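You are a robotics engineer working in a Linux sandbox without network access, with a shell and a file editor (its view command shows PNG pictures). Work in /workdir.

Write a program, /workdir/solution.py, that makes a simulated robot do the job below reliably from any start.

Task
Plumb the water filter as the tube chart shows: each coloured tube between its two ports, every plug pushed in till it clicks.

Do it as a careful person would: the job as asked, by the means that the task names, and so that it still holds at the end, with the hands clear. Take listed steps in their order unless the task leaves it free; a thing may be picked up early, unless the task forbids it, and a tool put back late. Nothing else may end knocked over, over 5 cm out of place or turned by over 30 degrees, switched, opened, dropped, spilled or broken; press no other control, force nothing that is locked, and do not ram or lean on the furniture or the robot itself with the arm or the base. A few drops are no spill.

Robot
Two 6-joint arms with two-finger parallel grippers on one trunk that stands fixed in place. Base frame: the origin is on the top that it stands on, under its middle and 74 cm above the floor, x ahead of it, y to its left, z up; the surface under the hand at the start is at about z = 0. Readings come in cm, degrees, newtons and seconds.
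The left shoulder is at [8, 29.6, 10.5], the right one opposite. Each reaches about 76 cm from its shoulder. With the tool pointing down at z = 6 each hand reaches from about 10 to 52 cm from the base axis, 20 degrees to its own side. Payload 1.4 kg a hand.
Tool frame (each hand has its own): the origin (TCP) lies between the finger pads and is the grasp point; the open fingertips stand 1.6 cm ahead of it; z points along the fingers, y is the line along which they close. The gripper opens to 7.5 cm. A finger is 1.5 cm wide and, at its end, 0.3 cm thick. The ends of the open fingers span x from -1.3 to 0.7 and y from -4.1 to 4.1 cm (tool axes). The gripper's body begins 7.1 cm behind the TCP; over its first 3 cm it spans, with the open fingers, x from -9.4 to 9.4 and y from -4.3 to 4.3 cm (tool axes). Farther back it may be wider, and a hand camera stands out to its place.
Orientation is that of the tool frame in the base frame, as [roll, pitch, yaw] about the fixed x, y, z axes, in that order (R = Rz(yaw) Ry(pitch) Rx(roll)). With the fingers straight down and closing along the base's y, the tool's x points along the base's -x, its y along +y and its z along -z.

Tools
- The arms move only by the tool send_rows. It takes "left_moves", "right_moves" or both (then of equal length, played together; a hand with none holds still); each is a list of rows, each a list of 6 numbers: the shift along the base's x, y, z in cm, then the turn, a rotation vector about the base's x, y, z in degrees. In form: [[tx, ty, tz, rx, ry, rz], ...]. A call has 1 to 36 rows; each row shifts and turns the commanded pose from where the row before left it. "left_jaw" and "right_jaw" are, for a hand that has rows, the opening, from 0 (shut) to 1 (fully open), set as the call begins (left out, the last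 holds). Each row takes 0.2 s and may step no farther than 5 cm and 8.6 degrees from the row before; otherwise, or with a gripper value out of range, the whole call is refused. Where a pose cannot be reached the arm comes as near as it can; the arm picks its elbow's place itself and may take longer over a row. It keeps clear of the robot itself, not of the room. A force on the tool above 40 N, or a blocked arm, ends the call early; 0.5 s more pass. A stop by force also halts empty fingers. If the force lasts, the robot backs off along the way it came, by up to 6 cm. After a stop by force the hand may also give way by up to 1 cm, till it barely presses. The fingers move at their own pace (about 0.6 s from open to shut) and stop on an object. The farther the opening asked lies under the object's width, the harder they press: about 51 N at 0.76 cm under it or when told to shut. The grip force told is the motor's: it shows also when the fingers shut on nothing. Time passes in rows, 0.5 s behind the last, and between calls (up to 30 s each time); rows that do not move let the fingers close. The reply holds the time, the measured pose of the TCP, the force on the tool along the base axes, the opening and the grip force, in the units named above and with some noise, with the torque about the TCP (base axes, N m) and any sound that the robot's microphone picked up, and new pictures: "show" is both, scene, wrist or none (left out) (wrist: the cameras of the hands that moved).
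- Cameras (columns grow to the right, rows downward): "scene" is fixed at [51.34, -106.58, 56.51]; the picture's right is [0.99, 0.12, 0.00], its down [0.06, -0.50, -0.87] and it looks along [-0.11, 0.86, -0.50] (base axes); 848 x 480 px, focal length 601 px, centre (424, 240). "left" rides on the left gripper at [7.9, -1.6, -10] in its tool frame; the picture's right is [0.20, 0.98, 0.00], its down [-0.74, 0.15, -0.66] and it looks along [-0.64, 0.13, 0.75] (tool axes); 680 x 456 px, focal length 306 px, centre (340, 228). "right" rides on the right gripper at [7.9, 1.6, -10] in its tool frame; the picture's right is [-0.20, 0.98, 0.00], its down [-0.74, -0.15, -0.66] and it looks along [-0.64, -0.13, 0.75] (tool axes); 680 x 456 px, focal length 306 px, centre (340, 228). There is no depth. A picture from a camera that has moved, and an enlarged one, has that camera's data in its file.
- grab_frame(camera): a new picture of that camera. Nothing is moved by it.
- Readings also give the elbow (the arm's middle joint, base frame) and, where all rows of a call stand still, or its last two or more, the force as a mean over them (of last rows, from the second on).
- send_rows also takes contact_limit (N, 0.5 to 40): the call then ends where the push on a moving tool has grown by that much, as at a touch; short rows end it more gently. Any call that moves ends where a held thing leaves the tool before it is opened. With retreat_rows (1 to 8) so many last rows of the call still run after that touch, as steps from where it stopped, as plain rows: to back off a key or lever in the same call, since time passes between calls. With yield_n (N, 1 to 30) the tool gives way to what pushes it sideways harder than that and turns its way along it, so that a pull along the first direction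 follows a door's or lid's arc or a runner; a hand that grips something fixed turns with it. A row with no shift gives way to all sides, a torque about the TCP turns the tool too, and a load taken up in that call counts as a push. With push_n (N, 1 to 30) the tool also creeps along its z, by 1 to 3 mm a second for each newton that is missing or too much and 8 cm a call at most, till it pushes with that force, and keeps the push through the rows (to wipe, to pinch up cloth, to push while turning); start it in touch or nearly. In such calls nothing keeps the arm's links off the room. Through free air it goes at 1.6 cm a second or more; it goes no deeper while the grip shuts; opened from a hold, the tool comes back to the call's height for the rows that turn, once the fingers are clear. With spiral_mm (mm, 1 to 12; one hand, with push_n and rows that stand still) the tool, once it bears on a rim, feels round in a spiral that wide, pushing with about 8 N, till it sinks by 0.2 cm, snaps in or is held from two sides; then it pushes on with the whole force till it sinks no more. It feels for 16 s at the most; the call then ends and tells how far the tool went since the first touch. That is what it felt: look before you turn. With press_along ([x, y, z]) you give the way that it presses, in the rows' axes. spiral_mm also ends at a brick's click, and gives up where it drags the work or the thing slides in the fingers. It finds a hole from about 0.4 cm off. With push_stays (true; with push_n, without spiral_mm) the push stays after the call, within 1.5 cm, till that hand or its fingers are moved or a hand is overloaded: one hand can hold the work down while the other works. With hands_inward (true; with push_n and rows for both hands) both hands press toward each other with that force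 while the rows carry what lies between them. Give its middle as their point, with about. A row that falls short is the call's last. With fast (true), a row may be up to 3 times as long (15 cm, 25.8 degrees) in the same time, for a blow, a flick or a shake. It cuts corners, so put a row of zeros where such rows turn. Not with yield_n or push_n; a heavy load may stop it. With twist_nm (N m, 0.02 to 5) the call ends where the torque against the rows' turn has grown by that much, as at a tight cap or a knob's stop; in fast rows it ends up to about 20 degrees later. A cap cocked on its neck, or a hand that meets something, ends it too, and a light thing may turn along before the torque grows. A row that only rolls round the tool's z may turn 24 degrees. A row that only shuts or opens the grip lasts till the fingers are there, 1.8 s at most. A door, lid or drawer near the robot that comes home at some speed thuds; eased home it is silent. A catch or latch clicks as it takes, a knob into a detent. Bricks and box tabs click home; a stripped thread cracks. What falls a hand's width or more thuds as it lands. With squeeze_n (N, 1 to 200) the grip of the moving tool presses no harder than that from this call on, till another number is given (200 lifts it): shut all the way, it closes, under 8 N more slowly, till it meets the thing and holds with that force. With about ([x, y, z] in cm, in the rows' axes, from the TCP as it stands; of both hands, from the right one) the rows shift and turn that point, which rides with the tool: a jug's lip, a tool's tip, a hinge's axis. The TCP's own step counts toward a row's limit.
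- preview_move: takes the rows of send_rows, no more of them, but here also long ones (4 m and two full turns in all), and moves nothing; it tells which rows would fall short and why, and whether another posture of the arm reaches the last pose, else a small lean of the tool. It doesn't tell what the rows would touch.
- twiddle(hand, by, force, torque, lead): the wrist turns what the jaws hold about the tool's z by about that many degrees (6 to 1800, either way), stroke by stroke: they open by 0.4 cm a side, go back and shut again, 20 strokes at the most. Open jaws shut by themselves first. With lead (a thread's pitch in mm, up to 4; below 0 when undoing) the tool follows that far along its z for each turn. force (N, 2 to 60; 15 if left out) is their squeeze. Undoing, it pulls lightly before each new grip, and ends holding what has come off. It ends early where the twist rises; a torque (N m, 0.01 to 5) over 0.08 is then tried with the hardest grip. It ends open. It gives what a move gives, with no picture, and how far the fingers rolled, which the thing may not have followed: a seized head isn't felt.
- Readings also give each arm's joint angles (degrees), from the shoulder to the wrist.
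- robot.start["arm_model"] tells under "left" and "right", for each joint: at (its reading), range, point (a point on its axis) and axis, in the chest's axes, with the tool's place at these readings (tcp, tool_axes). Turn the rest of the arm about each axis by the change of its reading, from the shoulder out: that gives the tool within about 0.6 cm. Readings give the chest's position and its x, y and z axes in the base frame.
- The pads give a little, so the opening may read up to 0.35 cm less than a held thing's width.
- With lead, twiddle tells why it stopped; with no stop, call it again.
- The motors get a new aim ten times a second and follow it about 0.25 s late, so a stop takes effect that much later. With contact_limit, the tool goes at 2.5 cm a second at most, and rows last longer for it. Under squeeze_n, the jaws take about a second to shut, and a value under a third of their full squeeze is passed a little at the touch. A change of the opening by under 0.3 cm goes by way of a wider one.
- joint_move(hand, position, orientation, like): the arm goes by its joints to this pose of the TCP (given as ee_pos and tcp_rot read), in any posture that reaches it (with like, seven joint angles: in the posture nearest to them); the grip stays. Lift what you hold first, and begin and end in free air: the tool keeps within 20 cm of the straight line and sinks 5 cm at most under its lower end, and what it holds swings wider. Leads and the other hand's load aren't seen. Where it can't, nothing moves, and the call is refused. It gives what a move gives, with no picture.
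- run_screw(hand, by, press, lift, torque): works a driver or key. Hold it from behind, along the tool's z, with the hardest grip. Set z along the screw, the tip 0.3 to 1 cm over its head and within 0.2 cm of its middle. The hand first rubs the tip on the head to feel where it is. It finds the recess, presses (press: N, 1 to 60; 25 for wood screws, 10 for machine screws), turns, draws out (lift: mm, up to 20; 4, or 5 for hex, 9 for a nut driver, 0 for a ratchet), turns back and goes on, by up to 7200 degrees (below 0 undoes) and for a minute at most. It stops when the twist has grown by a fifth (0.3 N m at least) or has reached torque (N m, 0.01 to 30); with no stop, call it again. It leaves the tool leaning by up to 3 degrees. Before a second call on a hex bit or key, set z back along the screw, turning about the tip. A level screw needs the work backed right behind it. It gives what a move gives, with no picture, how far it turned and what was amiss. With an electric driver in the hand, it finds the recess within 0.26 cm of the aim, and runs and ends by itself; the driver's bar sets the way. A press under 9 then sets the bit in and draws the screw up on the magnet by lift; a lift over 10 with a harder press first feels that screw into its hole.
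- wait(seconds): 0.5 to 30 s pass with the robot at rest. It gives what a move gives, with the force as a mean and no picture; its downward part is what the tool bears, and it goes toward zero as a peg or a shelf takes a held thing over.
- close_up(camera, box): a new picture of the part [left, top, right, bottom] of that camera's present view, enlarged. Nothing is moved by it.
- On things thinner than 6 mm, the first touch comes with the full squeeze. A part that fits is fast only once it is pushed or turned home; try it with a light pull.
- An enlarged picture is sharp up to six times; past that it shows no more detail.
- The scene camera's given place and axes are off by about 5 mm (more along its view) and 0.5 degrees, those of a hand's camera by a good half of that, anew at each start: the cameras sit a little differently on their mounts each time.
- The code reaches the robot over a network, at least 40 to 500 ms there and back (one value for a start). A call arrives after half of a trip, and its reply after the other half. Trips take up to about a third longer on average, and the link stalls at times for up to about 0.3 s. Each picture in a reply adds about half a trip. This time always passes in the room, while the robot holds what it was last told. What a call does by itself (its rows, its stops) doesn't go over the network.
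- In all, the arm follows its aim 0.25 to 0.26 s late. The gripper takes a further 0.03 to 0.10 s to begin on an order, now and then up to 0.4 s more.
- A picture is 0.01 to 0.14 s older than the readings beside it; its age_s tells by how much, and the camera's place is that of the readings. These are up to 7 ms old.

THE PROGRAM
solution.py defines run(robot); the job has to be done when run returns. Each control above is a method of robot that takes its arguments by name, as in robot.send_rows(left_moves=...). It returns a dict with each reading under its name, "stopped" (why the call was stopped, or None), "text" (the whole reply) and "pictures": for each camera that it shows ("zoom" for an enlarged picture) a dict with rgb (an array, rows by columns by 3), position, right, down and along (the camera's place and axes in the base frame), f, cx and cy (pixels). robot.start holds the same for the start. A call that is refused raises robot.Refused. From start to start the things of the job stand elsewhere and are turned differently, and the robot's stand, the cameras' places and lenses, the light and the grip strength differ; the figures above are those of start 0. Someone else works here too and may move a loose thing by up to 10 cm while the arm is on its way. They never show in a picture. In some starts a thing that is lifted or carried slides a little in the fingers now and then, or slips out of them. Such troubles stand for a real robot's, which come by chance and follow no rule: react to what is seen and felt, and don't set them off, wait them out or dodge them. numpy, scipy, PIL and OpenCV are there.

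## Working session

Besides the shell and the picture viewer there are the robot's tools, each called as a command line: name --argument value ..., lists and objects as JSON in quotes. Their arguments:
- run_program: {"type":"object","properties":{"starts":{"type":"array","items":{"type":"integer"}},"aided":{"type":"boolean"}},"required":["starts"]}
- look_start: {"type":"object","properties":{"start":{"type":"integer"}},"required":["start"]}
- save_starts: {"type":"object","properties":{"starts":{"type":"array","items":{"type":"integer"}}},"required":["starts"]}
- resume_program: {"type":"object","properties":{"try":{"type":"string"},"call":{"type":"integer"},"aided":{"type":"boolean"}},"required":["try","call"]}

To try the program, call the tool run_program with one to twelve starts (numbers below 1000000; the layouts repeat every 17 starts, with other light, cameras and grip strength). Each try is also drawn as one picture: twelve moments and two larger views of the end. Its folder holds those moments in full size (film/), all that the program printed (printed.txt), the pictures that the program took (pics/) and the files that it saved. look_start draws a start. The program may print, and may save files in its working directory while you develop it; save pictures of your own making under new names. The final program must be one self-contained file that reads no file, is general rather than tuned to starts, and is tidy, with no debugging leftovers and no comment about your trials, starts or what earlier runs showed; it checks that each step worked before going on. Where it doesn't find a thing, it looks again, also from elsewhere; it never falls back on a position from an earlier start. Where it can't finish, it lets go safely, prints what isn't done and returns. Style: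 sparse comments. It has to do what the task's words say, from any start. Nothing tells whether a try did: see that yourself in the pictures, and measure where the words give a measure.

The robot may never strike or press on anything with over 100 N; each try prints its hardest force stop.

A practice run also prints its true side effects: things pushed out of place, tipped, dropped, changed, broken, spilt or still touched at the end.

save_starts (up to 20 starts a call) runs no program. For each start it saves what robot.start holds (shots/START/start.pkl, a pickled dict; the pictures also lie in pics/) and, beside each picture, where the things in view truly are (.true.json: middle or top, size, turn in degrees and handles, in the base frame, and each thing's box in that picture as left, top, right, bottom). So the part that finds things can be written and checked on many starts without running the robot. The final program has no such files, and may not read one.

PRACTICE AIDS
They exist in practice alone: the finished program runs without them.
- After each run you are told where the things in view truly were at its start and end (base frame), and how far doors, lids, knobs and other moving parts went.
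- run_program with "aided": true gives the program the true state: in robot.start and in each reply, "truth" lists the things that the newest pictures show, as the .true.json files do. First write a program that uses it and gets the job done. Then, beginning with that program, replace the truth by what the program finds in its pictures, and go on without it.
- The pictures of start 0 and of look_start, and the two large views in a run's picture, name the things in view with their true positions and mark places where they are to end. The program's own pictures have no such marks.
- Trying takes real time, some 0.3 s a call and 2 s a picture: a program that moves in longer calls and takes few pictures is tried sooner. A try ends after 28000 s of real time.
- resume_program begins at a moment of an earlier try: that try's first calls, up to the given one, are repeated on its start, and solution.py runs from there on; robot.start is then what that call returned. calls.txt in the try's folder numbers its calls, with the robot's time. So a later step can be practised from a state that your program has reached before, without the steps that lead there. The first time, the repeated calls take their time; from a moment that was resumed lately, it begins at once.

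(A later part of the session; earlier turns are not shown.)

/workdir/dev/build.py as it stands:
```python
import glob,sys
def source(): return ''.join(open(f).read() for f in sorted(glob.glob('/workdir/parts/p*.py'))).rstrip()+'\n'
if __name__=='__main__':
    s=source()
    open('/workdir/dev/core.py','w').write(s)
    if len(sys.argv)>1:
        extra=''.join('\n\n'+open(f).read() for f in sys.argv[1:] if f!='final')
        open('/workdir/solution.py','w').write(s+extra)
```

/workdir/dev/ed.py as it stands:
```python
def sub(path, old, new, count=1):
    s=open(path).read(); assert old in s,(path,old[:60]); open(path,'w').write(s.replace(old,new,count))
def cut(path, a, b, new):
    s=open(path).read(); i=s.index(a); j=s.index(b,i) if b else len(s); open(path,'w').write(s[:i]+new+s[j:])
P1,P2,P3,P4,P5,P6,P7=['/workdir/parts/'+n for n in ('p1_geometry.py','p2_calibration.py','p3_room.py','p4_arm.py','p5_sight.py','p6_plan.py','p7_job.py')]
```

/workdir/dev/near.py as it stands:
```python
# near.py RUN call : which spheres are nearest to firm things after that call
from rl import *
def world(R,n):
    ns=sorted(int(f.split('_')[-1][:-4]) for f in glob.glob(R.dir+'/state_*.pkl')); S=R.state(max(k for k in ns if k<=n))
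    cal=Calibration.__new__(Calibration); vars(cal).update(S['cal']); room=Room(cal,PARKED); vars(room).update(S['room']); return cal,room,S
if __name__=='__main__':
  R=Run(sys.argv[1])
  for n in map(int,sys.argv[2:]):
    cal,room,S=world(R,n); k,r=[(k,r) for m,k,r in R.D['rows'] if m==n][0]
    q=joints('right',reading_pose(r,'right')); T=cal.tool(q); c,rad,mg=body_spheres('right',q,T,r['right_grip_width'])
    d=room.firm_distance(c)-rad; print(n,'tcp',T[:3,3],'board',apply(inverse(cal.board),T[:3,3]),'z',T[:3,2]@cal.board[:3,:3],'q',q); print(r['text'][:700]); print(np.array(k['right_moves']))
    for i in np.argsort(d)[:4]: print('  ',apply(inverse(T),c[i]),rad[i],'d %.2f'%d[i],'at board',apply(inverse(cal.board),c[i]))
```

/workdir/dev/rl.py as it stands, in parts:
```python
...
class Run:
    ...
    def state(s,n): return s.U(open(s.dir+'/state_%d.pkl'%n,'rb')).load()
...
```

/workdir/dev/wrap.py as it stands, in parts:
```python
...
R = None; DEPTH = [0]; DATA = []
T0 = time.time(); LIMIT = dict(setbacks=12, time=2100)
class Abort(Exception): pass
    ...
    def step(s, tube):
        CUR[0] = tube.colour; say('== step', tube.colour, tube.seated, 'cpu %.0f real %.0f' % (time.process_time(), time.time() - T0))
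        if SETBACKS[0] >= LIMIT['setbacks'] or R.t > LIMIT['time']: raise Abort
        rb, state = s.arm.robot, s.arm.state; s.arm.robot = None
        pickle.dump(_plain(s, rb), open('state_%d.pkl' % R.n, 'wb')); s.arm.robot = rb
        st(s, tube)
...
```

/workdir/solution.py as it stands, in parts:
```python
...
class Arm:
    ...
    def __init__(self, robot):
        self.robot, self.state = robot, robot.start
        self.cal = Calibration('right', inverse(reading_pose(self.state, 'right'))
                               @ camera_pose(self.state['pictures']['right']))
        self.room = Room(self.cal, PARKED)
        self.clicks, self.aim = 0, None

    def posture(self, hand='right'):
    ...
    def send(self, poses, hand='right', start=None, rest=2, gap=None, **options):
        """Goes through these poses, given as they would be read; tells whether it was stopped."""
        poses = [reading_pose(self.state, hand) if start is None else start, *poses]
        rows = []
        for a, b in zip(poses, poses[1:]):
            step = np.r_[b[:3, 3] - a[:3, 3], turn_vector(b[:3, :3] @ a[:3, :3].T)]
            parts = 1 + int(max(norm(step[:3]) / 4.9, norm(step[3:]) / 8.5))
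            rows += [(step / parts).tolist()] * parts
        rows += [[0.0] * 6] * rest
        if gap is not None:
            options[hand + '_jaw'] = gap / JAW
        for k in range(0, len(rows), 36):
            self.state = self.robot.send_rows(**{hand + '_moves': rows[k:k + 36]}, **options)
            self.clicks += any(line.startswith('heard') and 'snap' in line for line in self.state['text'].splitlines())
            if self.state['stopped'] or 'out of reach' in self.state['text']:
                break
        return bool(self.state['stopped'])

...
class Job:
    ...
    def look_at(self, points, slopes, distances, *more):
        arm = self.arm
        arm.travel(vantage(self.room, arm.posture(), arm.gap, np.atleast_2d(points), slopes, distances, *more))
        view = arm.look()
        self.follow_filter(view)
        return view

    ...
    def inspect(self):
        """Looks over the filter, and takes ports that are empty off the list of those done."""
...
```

```bash
cd /workdir; sed -n 290,560p parts/p7_job.py; cat dev/g8.py; cat dev/plan.json; cat dev/sg.sh
```

```text
        else:
            raise Setback('its second plug is out of reach')

    def raise_plug(self, tube, plug):
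        """Takes the tube above a plug that hangs too low, and stands the plug on a cartridge."""
        behind, anywhere = max(ON_CREST - plug[0][2], 2.4), dict.fromkeys(np.arange(-45, -24, 5.), 0 * BEARINGS)
        seat, away = self.stance(tube)
        middle = perch(self.room, seat, away)[0]
        goal = middle, leaning(seat, away, middle)
        rating, theta, spin, _ = second_grasp(self.room, tube.colour, seat, (plug[0] - behind * plug[1], plug[1]), tube.length,
                                              anywhere, setting_down(plug, goal))
        tube.stands += 1
        if rating < -5:
            raise Setback('it hangs out of reach')
        self.take_hanging(tube, plug, theta, spin, behind)
        self.stand(tube, goal)

    def stand(self, tube, goal):
        """Leaves a second plug in a pose beside the first."""
        arm, T = self.arm, self.taken[0]
        T = setting_down((apply(T, self.held[0]), T[:3, :3] @ self.held[1]), goal) @ T
        if norm(T[:3, 3] - arm.tool[:3, 3]) > 1:
            arm.slide(shifted(arm.tool, lift_of([apply(arm.tool, self.held[0])])), shifted(T, lift_of(goal)))
            arm.settle(shifted(T, 0.9 * UP), self.tip(), 2)
            arm.slide(T)
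        arm.grip(AJAR)
        self.held = None
        self.note_hanging(tube, goal)
        arm.slide(*way_out(self.room, arm.tool, goal[1], arm.gap))

    def stance(self, tube):
        """The middle of a tube's first plug, and the way from there to where the other would hang by itself."""
        return self.port(tube.seated[0]) + PLUG_FRONT * UP, self.room.across(tube.away)

    def note_hanging(self, tube, plug):
        tube.rest = plug[0]
        self.room.tubes[tube.colour] = arch_rods(self.stance(tube)[0], *plug[:2], tube.length)

    def tip(self):
        return self.held[0] + PLUG_TIP * self.held[1]

    def over(self, hole, bearing, height, back=0.0):
        """The tool's pose with the held plug upright and its tip this high over a hole."""
        T = holding((self.tip(), self.held[1]), hole + height * UP, -UP, self.room.across(bearing))
        return drawn_back(T, -UP, back, 0)

    def depth(self):
        return PORT_TOP - apply(self.arm.tool, self.tip())[2]

    def sight_hole(self, tube, port):
        """Where the port's hole is seen from just behind it; where the tube hides it, its neighbours tell."""
        arm, before, guess = self.arm, self.port(port), None
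        asides = shifted(arm.tool, np.array([[2.4], [-2.6], [3.8], [-4]]) * arm.tool[:3, 1] + 0.7 * UP)
        q = self.cal.reading(asides)
        free = (joint_room(q) > 0) & (self.room.clearances(q, arm.gap, [tube.colour]) > [0, -1]).all(1)
        for T in [None, *asides[free][:3]]:
            if T is not None:
                arm.slide(T)
            view = arm.look()
            pixels = locate_ports(view, self.port(port)[None], 0.6)[1]
            if not len(pixels) and self.follow_filter(view):
                if norm(self.port(port) - before) > 2:
                    raise Setback('its port is not where it was')
                ports = self.port(np.argsort(norm(PORT_XYZ - PORT_XYZ[port])))
                found, seen = locate_ports(view, ports, 0.6)
                if len(found):
                    guess, pixels = view.on_level(seen[0], PORT_TOP) + ports[0] - ports[found[0]], seen[found == 0]
            if len(pixels):
                return view.on_level(pixels[0], PORT_TOP)
        return self.port(port) if guess is None else guess

    def measure_grip(self):
        """Finds out how the plug sits in the fingers; the bigger a change, the clearer it has to be."""
        self.still_holds()
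        view = self.arm.close_up(apply(self.arm.tool, self.held[0]), 2.4)
        grip, match = held_plug(view, self.cal.tool(view.q), self.held)
        if match > min(0.85 + 0.012 * angle(grip[1], self.held[1]), 1):
            self.held = (*grip, self.held[2])

    def best_bearing(self, tube, hole, bearing, hover):
        """Suits the bearing to the plug's seat in the fingers; where none suits, the plug may go in a little aslant."""
        planned = self.held[1]
        self.measure_grip()
        rated = port_ease(self.room, hole, self.held, tube.colour, hover, -1) - (wrap(BEARINGS - bearing) / 18) ** 2
        if rated.max() > -3:
            return BEARINGS[rated.argmax()]
        if angle(self.held[1], planned) > 10:
            raise Setback('its plug is too far askew in the fingers')
        self.held = (self.tip() - PLUG_TIP * planned, planned, self.held[2])
        return bearing

    def other_plug(self, tube, rest=None):
        """Over what point the tube's free plug is seen beside the held one; it should be at `rest`, or else hang freely."""
        view = filter_view(self.arm.look(), self.room)
        held, away = apply(self.arm.tool, self.held[0]), unit(self.held[2] * self.arm.tool[:3, 1] * [1, 1, 0])
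        rest = held + BESIDE * away - sag(tube.length) * UP if rest is None else rest
        middle, _, match = hanging_plug(self.shots(tube, [view]), self.room, held, away, tube.length, rest)
        return (middle if match > 0.3 else rest) * [1, 1, 0]

    def land(self, tube, hole, bearing, shift):
        """Lowers a first plug by way of a shift from its hole, so that the other comes to stand on a cartridge."""
        arm, clear = self.arm, sag(tube.length) + 0.4
        arm.slide(self.over(hole + shift, bearing, FIRST[0]), self.over(hole + shift, bearing, clear), step=1, rest=8)
        error = (hole + shift + BESIDE * self.held[2] * self.room.across(bearing)) * [1, 1, 0] - self.other_plug(tube)
        T = shifted(arm.tool, error * (norm(error) < 1.5))
        arm.settle(T, self.tip(), 2)
        arm.slide(shifted(T, (0.6 + self.depth()) * UP), self.over(hole, bearing, 0.7), step=0.5)

    def seat(self, tube, port, bearing, hover):
        """Feels the held plug into a port, pushes it home and lets go."""
        arm, room = self.arm, self.room
        odds = (1 + norm((POKES - np.mean(self.offsets, 0)) / [0.2, 0.17]) ** 2) ** -1.7
        for tries in range(4):
            hole = self.sight_hole(tube, port)
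            bearing = self.best_bearing(tube, hole, bearing, hover)
            seat, away = hole + PLUG_FRONT * UP, self.held[2] * room.across(bearing)
            rest, shift = (seat, None) if tube.seated else rest_place(room, seat, away, tube.length)
            if shift is None:
                arm.slide(self.over(hole, bearing, hover[0]), self.over(hole, bearing, 0.7))
            else:
                self.land(tube, hole, bearing, shift)
            found = self.find_hole(hole, bearing, odds)
            if found is not None:
                if shift is not None and tries < 2 and not arm.clicks and norm((self.other_plug(tube, rest) - rest)[:2]) > 1.4:
                    arm.press(self.tip(), (self.over(found, bearing, 0.7), 0, 4))
                elif self.push_home(found, bearing, hole):
                    break
            arm.slide(shifted(arm.tool, (hover[0] + self.depth()) * UP), self.over(hole, bearing, *hover))
        else:
            raise Setback('its plug did not go in')
        arm.grip(AJAR)
        tube.seated.append(port)
        tube.away, tube.misses, self.held = bearing + 180 * (self.held[2] < 0), 0, None
        self.note_hanging(tube, (rest, -UP if len(tube.seated) > 1 else leaning(seat, away, rest)))
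        way = way_out(room, arm.tool, -UP, arm.gap)
        room.plugged.add(port)
        arm.slide(*way)

    def find_hole(self, hole, bearing, odds):
        """Pokes round where a hole should be till the stem sinks in; gives the place, or None.

        The odds of each place of POKES fall as it is tried.
        """
        arm, tip = self.arm, self.tip()
        axes = self.room.across(bearing + np.array([90, 0]))
        spots, catch = hole + POKES @ axes, np.exp(-(norm(POKES[:, None] - POKES) / 0.2) ** 2)
        aim, arm.clicks, rim = spots[(catch @ odds).argmax()], 0, 9
        for _ in range(7):
            above, below = self.over(aim, bearing, 0.5), self.over(aim, bearing, -0.45)
            arm.settle(above, tip, 2)
            arm.press(tip, (shifted(above, (arm.tool[2, 3] - above[2, 3]) * UP), 0, 0), (below, 0, 3), (below, 0, 1), (below, 8, 2))
            depth = self.depth()
            rim = min(rim, depth)
            if norm(arm.force[:2]) > 7.5:
                raise Setback('the hand bears on something beside the port')
            if depth > 2 and not arm.clicks:
                break
            if depth > min(0.7, rim + 0.5) or arm.clicks:
                odds *= 0.05 + catch[norm(spots - aim).argmin()]
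                return aim
            self.still_holds()
            odds *= 1 - 0.9 * np.exp(-(norm((spots - apply(arm.tool, tip) - 0.12 * axes[0])[:, :2]) / 0.19) ** 4)
            aim = spots[(catch @ odds).argmax()]
            arm.press(tip, (shifted(above, 0.3 * UP), 0, 3), (self.over(aim, bearing, 0.7), 0, 2))
        return None

    def push_home(self, hole, bearing, seen):
        """Pushes a plug whose stem is in its hole till it clicks; tells whether it then stands a light pull."""
        arm, seated = self.arm, self.over(hole, bearing, -STEM)
        for force in (21, 26, 30):
            if not arm.clicks:
                arm.press(self.tip(), (seated, force, 4))
        pushed = max(self.depth(), STEM + 0.3)
        for force in (6, 10, 14):
            arm.press(self.tip(), (seated, -force, 5))
            risen = pushed - self.depth()
            if risen > 1.5 or arm.force[2] < -3:
                break
        offset = self.room.across(bearing + np.array([90, 0])) @ (apply(arm.tool, self.tip()) - seen)
        arm.press(self.tip(), (seated, 0, 2))
        self.still_holds()
        if risen > 1.5 or not arm.clicks:
            return False
        self.offsets.append(np.clip(offset, -0.4, 0.4))
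        return True

    def let_go(self, tube):
        """Puts down what the hand holds and gets the hand clear."""
        arm = self.arm
        try:
            if self.held is not None and arm.gap > 0.3:
                if tube.seated:
                    self.stand(tube, self.taken[1])
                else:
                    self.lift(tube)
                    self.put_back(tube, self.places(tube, arm.tool[:3, 3], True))
                return
        except Setback:
            pass
        if self.held is not None and not tube.seated:
            if arm.gap > 0.3:
                arm.sink()
            tube.place = arm.tool[:3, 3] * [1, 1, 0] + PLUG_RADIUS * UP
        self.held = None
        arm.grip(3.0)
        arm.back_off()

    def step(self, tube):
        try:
            self.second_plug(tube) if tube.seated else self.first_plug(tube)
        except Setback as setback:
            print(f'{tube.colour} tube: {setback}')
            tube.misses += 1
            self.room.mishaps.append(self.arm.tool)
            self.let_go(tube)
            tube.plan = None
            if tube.misses % 2 == 0 or 'port' in str(setback):
                self.inspect()

    def inspect(self):
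        """Looks over the filter, and takes ports that are empty off the list of those done."""
        for y in (10, -10):
            try:
                view = self.look_at(apply(self.cal.board, [0, y, PORT_TOP + 1]), (0., 15, 30, 45), (30, 36, 42), (), COLOURS, True)
            except Setback:
                continue
            empty = set(locate_ports(view, self.port(np.arange(len(PORTS))), 0.3)[0])
            self.room.plugged -= empty
            for tube in self.tubes:
                if set(tube.seated) & empty:
                    print(f'{tube.colour} tube: a plug has come out')
                    tube.place, tube.seated = self.stance(tube)[0], [port for port in tube.seated if port not in empty]
                    if tube.seated:
                        tube.away = azimuth(PORT_XYZ[sum(tube.ports) - tube.seated[0]] - PORT_XYZ[tube.seated[0]])
                        tube.rest = rest_place(self.room, *self.stance(tube), tube.length)[0]

    def plumb(self):
        for _ in range(2):
            for tube in self.tubes:
                tube.misses, steps = 0, 0
                while len(tube.seated) < 2 and tube.misses < 6 and steps < 14:
                    self.step(tube)
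                    steps += 1
            self.inspect()
            if all(len(tube.seated) == 2 for tube in self.tubes):
                return


def run(robot):
    job = Job(robot)
    try:
        job.survey()
        job.plumb()
    except (Setback, robot.Refused) as setback:
        print(f'Stopped: {setback}')
    for tube in job.tubes:
        missing = [PORT_NAMES[port] for port in tube.ports if port not in tube.seated]
        if missing:
            print(f'Not done: the {tube.colour} tube is not plugged into {" and ".join(missing)}')
    if job.tubes and all(len(tube.seated) == 2 for tube in job.tubes):
        print('All tubes are plugged in.')
from g3 import *
import time
for s in (list(map(int,sys.argv[1:])) or sorted(W)):
    room,L=world(s); cal=room.cal; out=''; tot=0; ts=[Tube(c,np.array(ports)) for c,ports in CH.items()]
    t0=time.process_time(); ts=plumbing_order(room,ts); t0=time.process_time()-t0
    for t in ts:
        c,ports=t.colour,list(t.ports); ln=t.length; plan=first_ports(room,c,np.array(ports),ln)
        if not plan: out+=' | %s NONE'%c[:3]
        else:
            side=max(plan,key=plan.get); r,p,b=plan[side]; tot+=r
            seat=apply(cal.board,PORT_XYZ[p])+PLUG_FRONT*UP; away=side*room.across(b); rest,shift=rest_place(room,seat,away,ln)
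            ends=end_ease(room,apply(cal.board,PORT_XYZ[sum(ports)-p]),c); g=second_grasp(room,c,seat,(rest,leaning(seat,away,rest)),ln,ends)
            out+=' | %s %.1f p%d b%d %s %.1f %d b%d'%(c[:3],r,p,wrap(b),'L(K%.1f)'%detour_rating(room,c,seat,away,ln,ends) if shift is None else 'C%.1f'%norm(shift),g[0],g[1],wrap(g[3]))
        a,b=apply(room.cal.board,PORT_XYZ[ports])+1.15*UP; room.tubes[c]=arch_rods(a,b,-UP,ln); room.plugged|=set(ports)
    print(s,'%.0fs'%t0,'%.1f'%tot,out,flush=True)
{}
#!/bin/bash
# sg.sh RUN from to : very condensed log
awk -v a=${2:-0} -v b=${3:-9999} '$1>=a && $1<=b' /workdir/runs/$1*/log.txt | grep -E '== step| x |raised_plugs|hanging_plug|other_plug|> land|held_plug|confirm|second_grasp|> seat|> stand|> raise|> take |grip \(0|!|sight_hole' | grep -vE "x (take_hanging|raise_plug|push_home|find_raised)" | uniq | sed -E 's/np.int64//g; s/np.float64//g; s/\[ +/[/g; s/ +/ /g; s/ = None//; s/from \(\[.*\]\) \[/| [/; s/the force on the tool changed.*\[\]/limit/; s/\[[0-9.]+s\]//; s/ cpu.*//; s/ y-?[0-9]+ t/t/g; s/^ ?([0-9]+) [0-9]+ /\1 /; s/> raise_plug.*/> raise_plug/; s/\(\(\[[^)]*\)\)\)$//' | cut -c1-${W:-170}
```

```bash
cd /workdir/dev; export OMP_NUM_THREADS=1 OPENBLAS_NUM_THREADS=1; python3 build.py; sed -i 's/ends=end_ease(room,apply(cal.board,PORT_XYZ\[sum(ports)-p\]),c)/ends=end_ease(room,apply(cal.board,PORT_XYZ[sum(ports)-p]),seat,c)/' g8.py; (timeout 560 python3 g8.py 0 1 2 3 4 5 6 7 8 > /tmp/g8a.txt 2>&1 &); timeout 560 python3 g8.py 9 10 11 12 13 14 15 16 > /tmp/g8b.txt 2>&1; sleep 15; cat /tmp/g8a.txt /tmp/g8b.txt
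```

```text
0 40s 13.2  | blu 2.4 p6 b-80 L(K0.9) 1.6 -40 b-90 | bla 2.7 p4 b150 C0.2 1.8 -45 b160 | gre 2.8 p8 b170 C0.5 1.8 -40 b160 | yel 2.1 p9 b-180 C0.1 1.1 -30 b170 | ora 1.1 p10 b-170 C0.5 0.3 -20 b-180 | red 2.0 p11 b-170 C0.5 1.7 -40 b-130
1 27s 16.5  | red 2.8 p11 b0 C0.1 2.0 -35 b-110 | ora 3.1 p1 b0 C0.1 2.1 -40 b-10 | yel 3.0 p2 b-10 C0.5 2.1 -40 b-20 | gre 2.8 p8 b-30 C1.6 2.0 -45 b-30 | bla 2.8 p4 b-40 C0.5 2.1 -45 b-40 | blu 2.1 p6 b-50 L(K0.6) 1.1 -40 b-50
2 34s 15.5  | red 3.0 p11 b0 C0.1 2.0 -35 b-110 | ora 3.1 p1 b0 C0.1 2.1 -40 b-10 | yel 2.7 p2 b-10 C0.5 2.0 -40 b-20 | gre 2.4 p8 b-30 C1.6 1.6 -45 b-30 | bla 2.2 p7 b-40 L(K-1.2) 1.2 -45 b-40 | blu 2.1 p6 b-70 L(K0.4) 1.3 -40 b-50
3 29s 15.6  | bla 2.5 p4 b160 C0.6 1.6 -45 b-60 | blu 2.6 p5 b-70 L(K-3.0) 1.6 -40 b-70 | gre 3.0 p8 b-180 C0.1 2.1 -40 b170 | yel 3.0 p9 b-170 C0.5 2.1 -45 b-160 | ora 2.8 p10 b-170 C0.5 2.1 -40 b-150 | red 1.7 p11 b-160 C1.0 1.2 -35 b-120
Traceback (most recent call last):
  File "/workdir/dev/g8.py", line 4, in <module>
    room,L=world(s); cal=room.cal; out=''; tot=0; ts=[Tube(c,np.array(ports)) for c,ports in CH.items()]
           ~~~~~^^^
  File "/workdir/dev/g3.py", line 5, in world
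    cal=cals[s][1]; room=Room(cal,PARKED); room.chart=W[s][1]; L={}
        ~~~~^^^
KeyError: 4
9 35s 16.9  | blu 2.8 p6 b160 L(K-3.0) 1.8 -40 b-80 | bla 2.6 p4 b160 C0.6 1.5 -45 b160 | gre 3.1 p8 b170 C0.5 2.1 -40 b170 | yel 3.1 p9 b-180 C0.1 2.1 -45 b-170 | ora 2.9 p10 b-170 C0.5 2.0 -45 b-150 | red 2.4 p11 b-160 C1.0 1.7 -40 b-130
10 41s 16.8  | red 3.0 p11 b-10 C0.5 2.0 -35 b-130 | ora 3.1 p1 b-10 C0.5 2.1 -40 b-10 | yel 2.7 p9 b-20 C1.0 2.1 -45 b-30 | gre 2.7 p8 b-40 C2.1 2.0 -45 b-40 | bla 2.7 p4 b-60 C1.6 2.0 -45 b-50 | blu 2.6 p5 b-70 L(K-3.0) 1.6 -40 b-70
11 19s 16.1  | blu 2.8 p6 b160 L(K-3.0) 1.8 -40 b-70 | bla 2.3 p4 b160 C0.6 1.4 -45 b170 | gre 3.0 p8 b-180 C0.1 2.1 -40 b170 | yel 3.0 p9 b-170 C0.5 2.1 -45 b-170 | ora 2.9 p10 b-170 C0.5 2.1 -40 b-150 | red 2.1 p11 b-160 C1.0 1.5 -40 b-120
12 28s 16.8  | red 2.9 p11 b-10 C0.5 2.0 -35 b-120 | ora 3.1 p1 b-10 C0.5 2.1 -40 b-10 | yel 2.7 p9 b-20 C1.0 1.9 -45 b-20 | gre 2.8 p8 b-30 C1.6 2.1 -45 b-40 | bla 2.7 p4 b-50 C1.1 2.1 -45 b-40 | blu 2.5 p5 b-60 L(K-3.0) 1.6 -40 b-60
13 14s 14.4  | bla 1.8 p4 b170 C1.1 0.8 -45 b-60 | blu 2.5 p6 b-70 L(K0.4) 1.6 -40 b-70 | gre 2.7 p8 b-180 C0.1 2.0 -40 b-180 | yel 2.7 p9 b-170 C0.5 2.1 -45 b-170 | ora 2.4 p10 b-170 C0.5 2.1 -40 b-160 | red 2.4 p11 b-160 C1.0 2.1 -40 b-150
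Traceback (most recent call last):
  File "/workdir/dev/g8.py", line 4, in <module>
    room,L=world(s); cal=room.cal; out=''; tot=0; ts=[Tube(c,np.array(ports)) for c,ports in CH.items()]
           ~~~~~^^^
  File "/workdir/dev/g3.py", line 5, in world
    cal=cals[s][1]; room=Room(cal,PARKED); room.chart=W[s][1]; L={}
        ~~~~^^^
KeyError: 14
```

```bash
cd /workdir/dev; export OMP_NUM_THREADS=1 OPENBLAS_NUM_THREADS=1; (timeout 560 python3 g8.py 6 > /tmp/g8a.txt 2>&1 &); timeout 560 python3 g8.py 5 16 > /tmp/g8b.txt 2>&1; sleep 3; cat /tmp/g8a.txt /tmp/g8b.txt; cat g3.py | head -20; cat fake.py | head -60
```

```text
6 15s 13.3  | bla 0.7 p4 b170 C1.1 -0.2 -40 b-70 | blu 2.3 p5 b-70 L(K-3.0) 1.4 -40 b-70 | gre 2.6 p8 b-180 C0.1 2.1 -40 b170 | yel 2.5 p9 b-170 C0.5 2.1 -45 b-170 | ora 2.7 p10 b-170 C0.5 2.1 -45 b-160 | red 2.6 p11 b-160 C1.0 2.1 -40 b-150
5 49s 16.8  | red 3.0 p11 b0 C0.1 2.0 -35 b-120 | ora 3.1 p1 b0 C0.1 2.1 -40 b-10 | yel 2.8 p2 b-10 C0.5 2.1 -40 b-20 | gre 2.8 p8 b-30 C1.6 1.9 -45 b-30 | bla 2.6 p4 b-40 C0.5 2.0 -45 b-40 | blu 2.4 p5 b-60 L(K-3.0) 1.6 -40 b-60
Traceback (most recent call last):
  File "/workdir/dev/g8.py", line 4, in <module>
    room,L=world(s); cal=room.cal; out=''; tot=0; ts=[Tube(c,np.array(ports)) for c,ports in CH.items()]
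           ~~~~~^^^
  File "/workdir/dev/g3.py", line 5, in world
    cal=cals[s][1]; room=Room(cal,PARKED); room.chart=W[s][1]; L={}
        ~~~~^^^
KeyError: 16
from t1 import *
cals=pickle.load(open('cals.pkl','rb')); W=pickle.load(open('world.pkl','rb'))
CH={'red':[0,11],'orange':[1,10],'yellow':[2,9],'green':[3,8],'black':[4,7],'blue':[5,6]}
def world(s):
    cal=cals[s][1]; room=Room(cal,PARKED); room.chart=W[s][1]; L={}
    for c,(pl,tr) in W[s][2].items():
        room.tubes[c]=np.concatenate([np.c_[tr,tr,np.full(len(tr),.5)]]+[plug_rod(*p[:2]) for p in pl]); L[c]=norm(tr-pl[0][0]).max()-.7
    room.span_table(); return room,L
if __name__=='__main__':
  for s,c in ((2,'yellow'),(5,'orange'),(6,'red'),(9,'red')):
    room,L=world(s); plugs=W[s][2][c][0]; print(s,c,[(p[0],p[1]) for p in plugs])
    theta, spin = grid(np.r_[np.arange(-130, -14, 5.), np.arange(60, 136, 5.)], np.arange(-180, 180, 15.))
    for plug in plugs:
        T = grasps(plug[0], plug[1], theta, spin)
        askew = abs(T[:, 2, 1]) + np.maximum(T[:, 2, 2] + 0.3, 0)
        bonus = -2 * askew - abs(abs(theta) - 90) / 150
        rated = ease(room, pick_ways(T, LIFT), OPEN, (c,), 60, bonus)
        for k in np.argsort(-rated)[:6]: print('  ',theta[k],spin[k],'%.2f'%rated[k])
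        for part in (theta > 0, theta < -75, (theta < 0) & (theta >= -75)):
            k = np.where(part, rated, -99).argmax()
from near import *
class Fake:
    def __init__(s,start): s.start=start; s.T=None; s.gap=3; s.obj=1.3; s.log=[]
    def reply(s):
        return {'right_ee_pos':s.T[:3,3],'right_tcp_rot':Rotation.from_matrix(s.T[:3,:3]).as_euler('xyz',degrees=True),'right_grip_width':s.gap,'right_wrist_force':[0,0,0],'right_torque':[0,0,0],'text':'heard: snap','stopped':None}
    def send_rows(s,right_moves,right_jaw=None,**k):
        for r in right_moves: s.T=pose(turn(r[3:])@s.T[:3,:3],s.T[:3,3]+r[:3]); s.log.append(s.T)
        if right_jaw is not None: s.gap=max(right_jaw*7.5,s.obj)
        return s.reply()
    def pic(s):
        p=dict(s.start['pictures']['right']); C=s.T@s.job.cal.given_mount; p.update(position=C[:3,3],right=C[:3,0],down=C[:3,1],along=C[:3,2]); return p
    def grab_frame(s,camera): return {'pictures':{'right':s.pic()}}
    def close_up(s,camera,box): return {'pictures':{'zoom':s.pic()}}
def job_at(R,n):
    S=R.state(n); rb=Fake(S['start']); j=Job(rb); rb.job=j; j.white=S['white']; vars(j.cal).update(S['cal']); vars(j.room).update(S['room'])
    for d in S['tubes']: t=Tube(d['colour'],d['ports']); L=t.length; vars(t).update(d); t.length=L; t.plan=None; j.tubes.append(t)
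    r=[r for m,k,r in R.D['rows'] if m<=n and 'right_moves' in k][-1]; rb.T=reading_pose(r,'right'); j.arm.state=rb.reply()
    j.confirm=lambda t,p,*a:p[:2]; j.follow_filter=lambda v:True
    return j,rb
if __name__=='__main__':
    R=Run('027_start36'); j,rb=job_at(R,227); t=[t for t in j.tubes if t.colour=='green'][0]; t.misses=1
    pl=[d for d in R.items('lying_plugs') if d[1]>227][0][5]; j.find_free=lambda t:pl
    ph=j.push_home; j.push_home=lambda *a:ph(*a) or True
    B=inverse(j.cal.board)
    def show(n):
        for T in rb.log[-n:]: print(apply(B,j.cal.tool(joints('right',T))[:3,3]),j.room.clearances(joints('right',T),3))
    j.step(t); print(t.seated,t.away,apply(B,t.rest),j.offsets); show(60)
    try: print(j.find_hanging(t))
    except Setback as e: print(e)
    seat,away=j.stance(t); m=apply(j.cal.board,[5.3,-7.6,4.95]); j.find_hanging=lambda t:(m,leaning(seat,away,m),.6); rb.obj=.5; j.step(t); print(t.stands,apply(B,t.rest)); show(30)
    m=t.rest; rb.obj=1.3; fh=j.find_hole; j.find_hole=lambda *a:None; t.misses=2; j.step(t); print(t.seated,apply(B,t.rest),apply(B,m)); j.find_hole=fh; j.step(t); print(t.seated)
```

```bash
cd /workdir/runs; grep -h "heard" 031*/log.txt 027*/log.txt | sed -E "s/.*(heard[^']*)'.*/\1/" | sort | uniq -c | sort -rn | head -20; grep -l "pop" 0*/log.txt; ls 031_start57; tail -3 031_start5[2589]/printed.txt
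```

```text
    253 heard: snap
      6 heard: pop
      1 heard: pop, thud
019_start2/log.txt
027_start34/log.txt
027_start50/log.txt
031_start57/log.txt
031_start67/log.txt
calls.txt
data.pkl
film
film.png
log.txt
pics
printed.txt
solution.py
state_112.pkl
state_124.pkl
state_141.pkl
state_16.pkl
state_161.pkl
state_171.pkl
state_188.pkl
state_204.pkl
state_232.pkl
state_292.pkl
state_309.pkl
state_31.pkl
state_334.pkl
state_354.pkl
state_370.pkl
state_386.pkl
state_411.pkl
state_431.pkl
state_44.pkl
state_442.pkl
state_469.pkl
state_491.pkl
state_508.pkl
state_524.pkl
state_551.pkl
state_575.pkl
state_588.pkl
state_605.pkl
state_620.pkl
state_648.pkl
state_68.pkl
state_88.pkltail: option used in invalid context -- 3
```

```bash
cd /workdir/runs; for r in 027_start34 027_start50 031_start57 031_start67; do echo "== $r"; grep -B2 -A3 "pop" $r/log.txt | cut -c1-210; done; for r in 031*; do echo $r; cat $r/printed.txt | cut -c1-150; done
```

```text
== 027_start34
 587 1400   < travel ([31.14  4.75 93.04 71.55 97.43 69.58]) = None err [-1.3   0.31  3.44  3.57 -1.49  1.12] 
 588 1400   < follow_filter  = False [ 28.19 -24.67  43.84] 
 589 1407       !  ['heard: pop'] F [-0.4, -0.2, 0.6] at [23.1, -11.83, 21.77]
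 589 1407   < travel ([ 39.16 -23.66 108.72  68.16  70.85  -9.85]) = None err [-10.15   4.33  -4.18  -0.9  -12.77  -8.79] [0.8s]
 590 1407   < follow_filter  = False [ 28.19 -24.67  43.84] 
 590 1407   < raised_plugs  = (([27.02 -9.26  9.47] [ 0.52  0.55 -0.65] 0.34)) [21.5, -10.8, 4.5] y-73 t19 [27.8, -11.2, 7.0] y-42 t1 [1.3s]
== 027_start50
 319  847  > let_go (yellow)
 319  847   > stand (yellow)
 320  850       !  ['heard: pop'] F [0.7, 0.6, 0.7] at [30.59, -24.79, 11.95]
 322  852    < settle  = None err [0.22 0.01 0.09] rot [ 0.08 -0.69  0.09] 
 323  854    < grip (3.00) = 3.01  
 324  857  == step yellow [np.int64(2)] cpu 270 real 1899
== 031_start57
 155  400    < grip (0.15) = 0.41  
 155  400   > stand (black ([ 47.94 -25.42   8.5 ] [-0.11  0.22 -0.97]))
 156  402       !  ['heard: pop'] F [-1.6, -0.9, -0.3] at [47.84, -26.28, 12.56]
 158  405    < settle  = None err [0.05 0.1  0.  ] rot [-0.22 -0.27  0.14] 
 160  408    < grip (3.00) = 3.00  
 161  410  == step black [np.int64(4)] cpu 115 real 1006
--
 620 1438  == step black [] cpu 273 real 3110
 620 1438  > find_free (black)
 621 1440       ! stopped in row 5 (right hand): the force on the tool passed its limit at 55 N (the readings are from after the ['heard: pop, thud'] F [-1.6, 0.1, -0.5] at [38.78, -22.18, 8.65]
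 621 1440   x travel the arm was stopped on its way
 622 1446   < travel ([-19.22  19.22  93.52  42.13  50.83  86.56]) = None err [-0.41 -0.31  0.65 -1.2  -0.8   0.41] [0.6s]
 623 1446   < follow_filter  = False [ 43.14 -13.15  47.43] 
--
 629 1460    < follow_filter  = False [ 43.14 -13.15  47.43] 
 629 1460    < raised_plugs  = (([ 34.79 -27.39   1.63] [-0.9   0.43  0.04] 0.48) ([ 34.47 -26.05   5.61] [-0.23  0.64  0.74] 0.45)) [38.9, -34.1, 1.7] y106 t90 [2.2s]
 631 1468        !  ['heard: pop'] F [1.4, -1.2, 1.4] at [31.84, -19.02, 18.66]
 631 1468    x travel the arm fell short
 631 1468   x find_raised the arm fell short
 632 1471   < travel ([-19.23  -7.33 103.5   63.71  92.47  92.93]) = None err [ 0.33 -0.44  0.1  -0.11 -1.39  0.51] 
== 031_start67
 360  838  > let_go (black)
 360  838   > stand (black ([ 41.48 -42.24   4.85] [ 0.06 -0.25 -0.97]))
 361  843       !  ['heard: pop'] F [-16.3, -1.9, 0.0] at [37.51, -39.19, 13.14]
 362  845        ! stopped in row 7 (right hand): the force on the tool passed its limit at 43 N (the readings are from after the [] F [-6.0, -2.2, 4.7] at [37.07, -39.09, 12.52]
 362  845    x settle the hand was stopped
 362  845   x stand the hand was stopped
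--
 424 1057      !  ["right hand out of reach, approached as far as the arm can: row 1 (row 1: the arm would meet the robot's body; short by 0.6 cm and 0.0 degrees)"] F [2.4, -0.7, 0.5] at [27.02, -27.47, 7.77]
 424 1057  > inspect ()
 425 1062       !  ['heard: pop'] F [-0.5, -0.1, -0.3] at [24.49, -18.89, 24.41]
 425 1062   < travel ([ -0.78 -48.57 125.17  47.26  58.86  42.37]) = None err [-0.37  0.16  0.49  3.66 -2.17 -2.74] 
 426 1062   < follow_filter  = False [ 34.27 -28.74   4.67] 
 427 1065   < travel ([-11.42 -32.54 110.67  54.59  81.8   33.86]) = None err [-0.49 -0.11 -0.29 -0.31 -0.67 -0.13] 
031_start51
green tube: no free way
green tube: no free way
green tube: no free way
green tube: no free way
green tube: no free way
green tube: no free way
orange tube: no free way
orange tube: no free way
orange tube: no free way
orange tube: no free way
green tube: no free way
green tube: no free way
aborted
time 1954 calls 665 cpu 732 real 4170 mem 231
031_start52
All tubes are plugged in.
time 1002 calls 485 cpu 188 real 2467 mem 228
031_start55
All tubes are plugged in.
time 1037 calls 425 cpu 197 real 2355 mem 232
031_start57
black tube: its plug is too far askew in the fingers
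black tube: its plug is too far askew in the fingers
black tube: its plug is not where it was
black tube: it hangs out of reach
black tube: its plug is not where it was
black tube: the fingers missed its plug
black tube: a plug has come out
orange tube: the hand was stopped
black tube: the fingers missed its plug
black tube: the fingers missed its plug
black tube: the fingers missed its plug
black tube: the fingers missed its plug
black tube: the fingers closed behind its plug
aborted
time 1550 calls 664 cpu 295 real 3553 mem 240
031_start58
red tube: the fingers missed its plug
All tubes are plugged in.
time 1008 calls 461 cpu 195 real 2320 mem 227
031_start59
All tubes are plugged in.
time 1018 calls 421 cpu 193 real 2395 mem 227
031_start60
black tube: the hand was stopped
orange tube: its plug did not go in
All tubes are plugged in.
time 1100 calls 529 cpu 217 real 2786 mem 235
031_start61
orange tube: the arm was stopped on its way
orange tube: it lies out of reach
green tube: it slipped from the fingers
All tubes are plugged in.
time 1320 calls 565 cpu 255 real 2988 mem 236
031_start62
All tubes are plugged in.
time 1082 calls 428 cpu 193 real 2483 mem 229
031_start65
green tube: its port is not to be seen
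blue tube: its port is not to be seen
All tubes are plugged in.
time 1049 calls 509 cpu 219 real 2462 mem 229
031_start66
All tubes are plugged in.
time 974 calls 441 cpu 194 real 2301 mem 228
031_start67
black tube: its port is not to be seen
black tube: it hangs out of reach
black tube: its plug is not where it was
black tube: the fingers missed its plug
black tube: it hangs out of reach
black tube: it hangs out of reach
blue tube: its port is not to be seen
blue tube: the hand was stopped at a port
blue tube: its plug did not go in
blue tube: the hand was stopped at a port
blue tube: its plug did not go in
blue tube: its plug did not go in
aborted
time 2151 calls 878 cpu 495 real 6179 mem 243
```

```bash
cd /workdir/dev; export OMP_NUM_THREADS=1 OPENBLAS_NUM_THREADS=1; cat > e12a.py <<'EOF'
from ed import *
sub(P4,"""        self.clicks, self.aim = 0, None
""","""        self.clicks, self.popped, self.aim = 0, False, None
""")
sub(P4,"""            self.clicks += any(line.startswith('heard') and 'snap' in line for line in self.state['text'].splitlines())
""","""            heard = ' '.join(line for line in self.state['text'].splitlines() if line.startswith('heard'))
            self.clicks += 'snap' in heard
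            self.popped |= 'pop' in heard
""")
sub(P7,"""    def step(self, tube):
        try:
""","""    def step(self, tube):
        doubt = False
        try:
""")
sub(P7,"""            tube.plan = None
            if tube.misses % 2 == 0 or 'port' in str(setback):
                self.inspect()
""","""            tube.plan, doubt = None, tube.misses % 2 == 0 or 'port' in str(setback)
        if doubt or self.arm.popped:
            self.inspect()
""")
sub(P7,"""        for y in (10, -10):
            try:
                view = self.look_at(apply""","""        self.arm.popped = False
        for y in (10, -10):
            try:
                view = self.look_at(apply""")
EOF
python3 e12a.py; sed -i 's/setbacks=12, time=2100/setbacks=9, time=1800/' wrap.py; python3 build.py wrap.py; python3 fake.py 2>&1 | grep -vE '^\[' | head; ls resume.json; python3 -c "import ast;ast.parse(open('/workdir/solution.py').read())"
```

```text
its second plug is not to be seen
1 [ 4.69 -9.94  8.5 ]
green tube: its plug did not go in
ls: cannot access 'resume.json': No such file or directory
```

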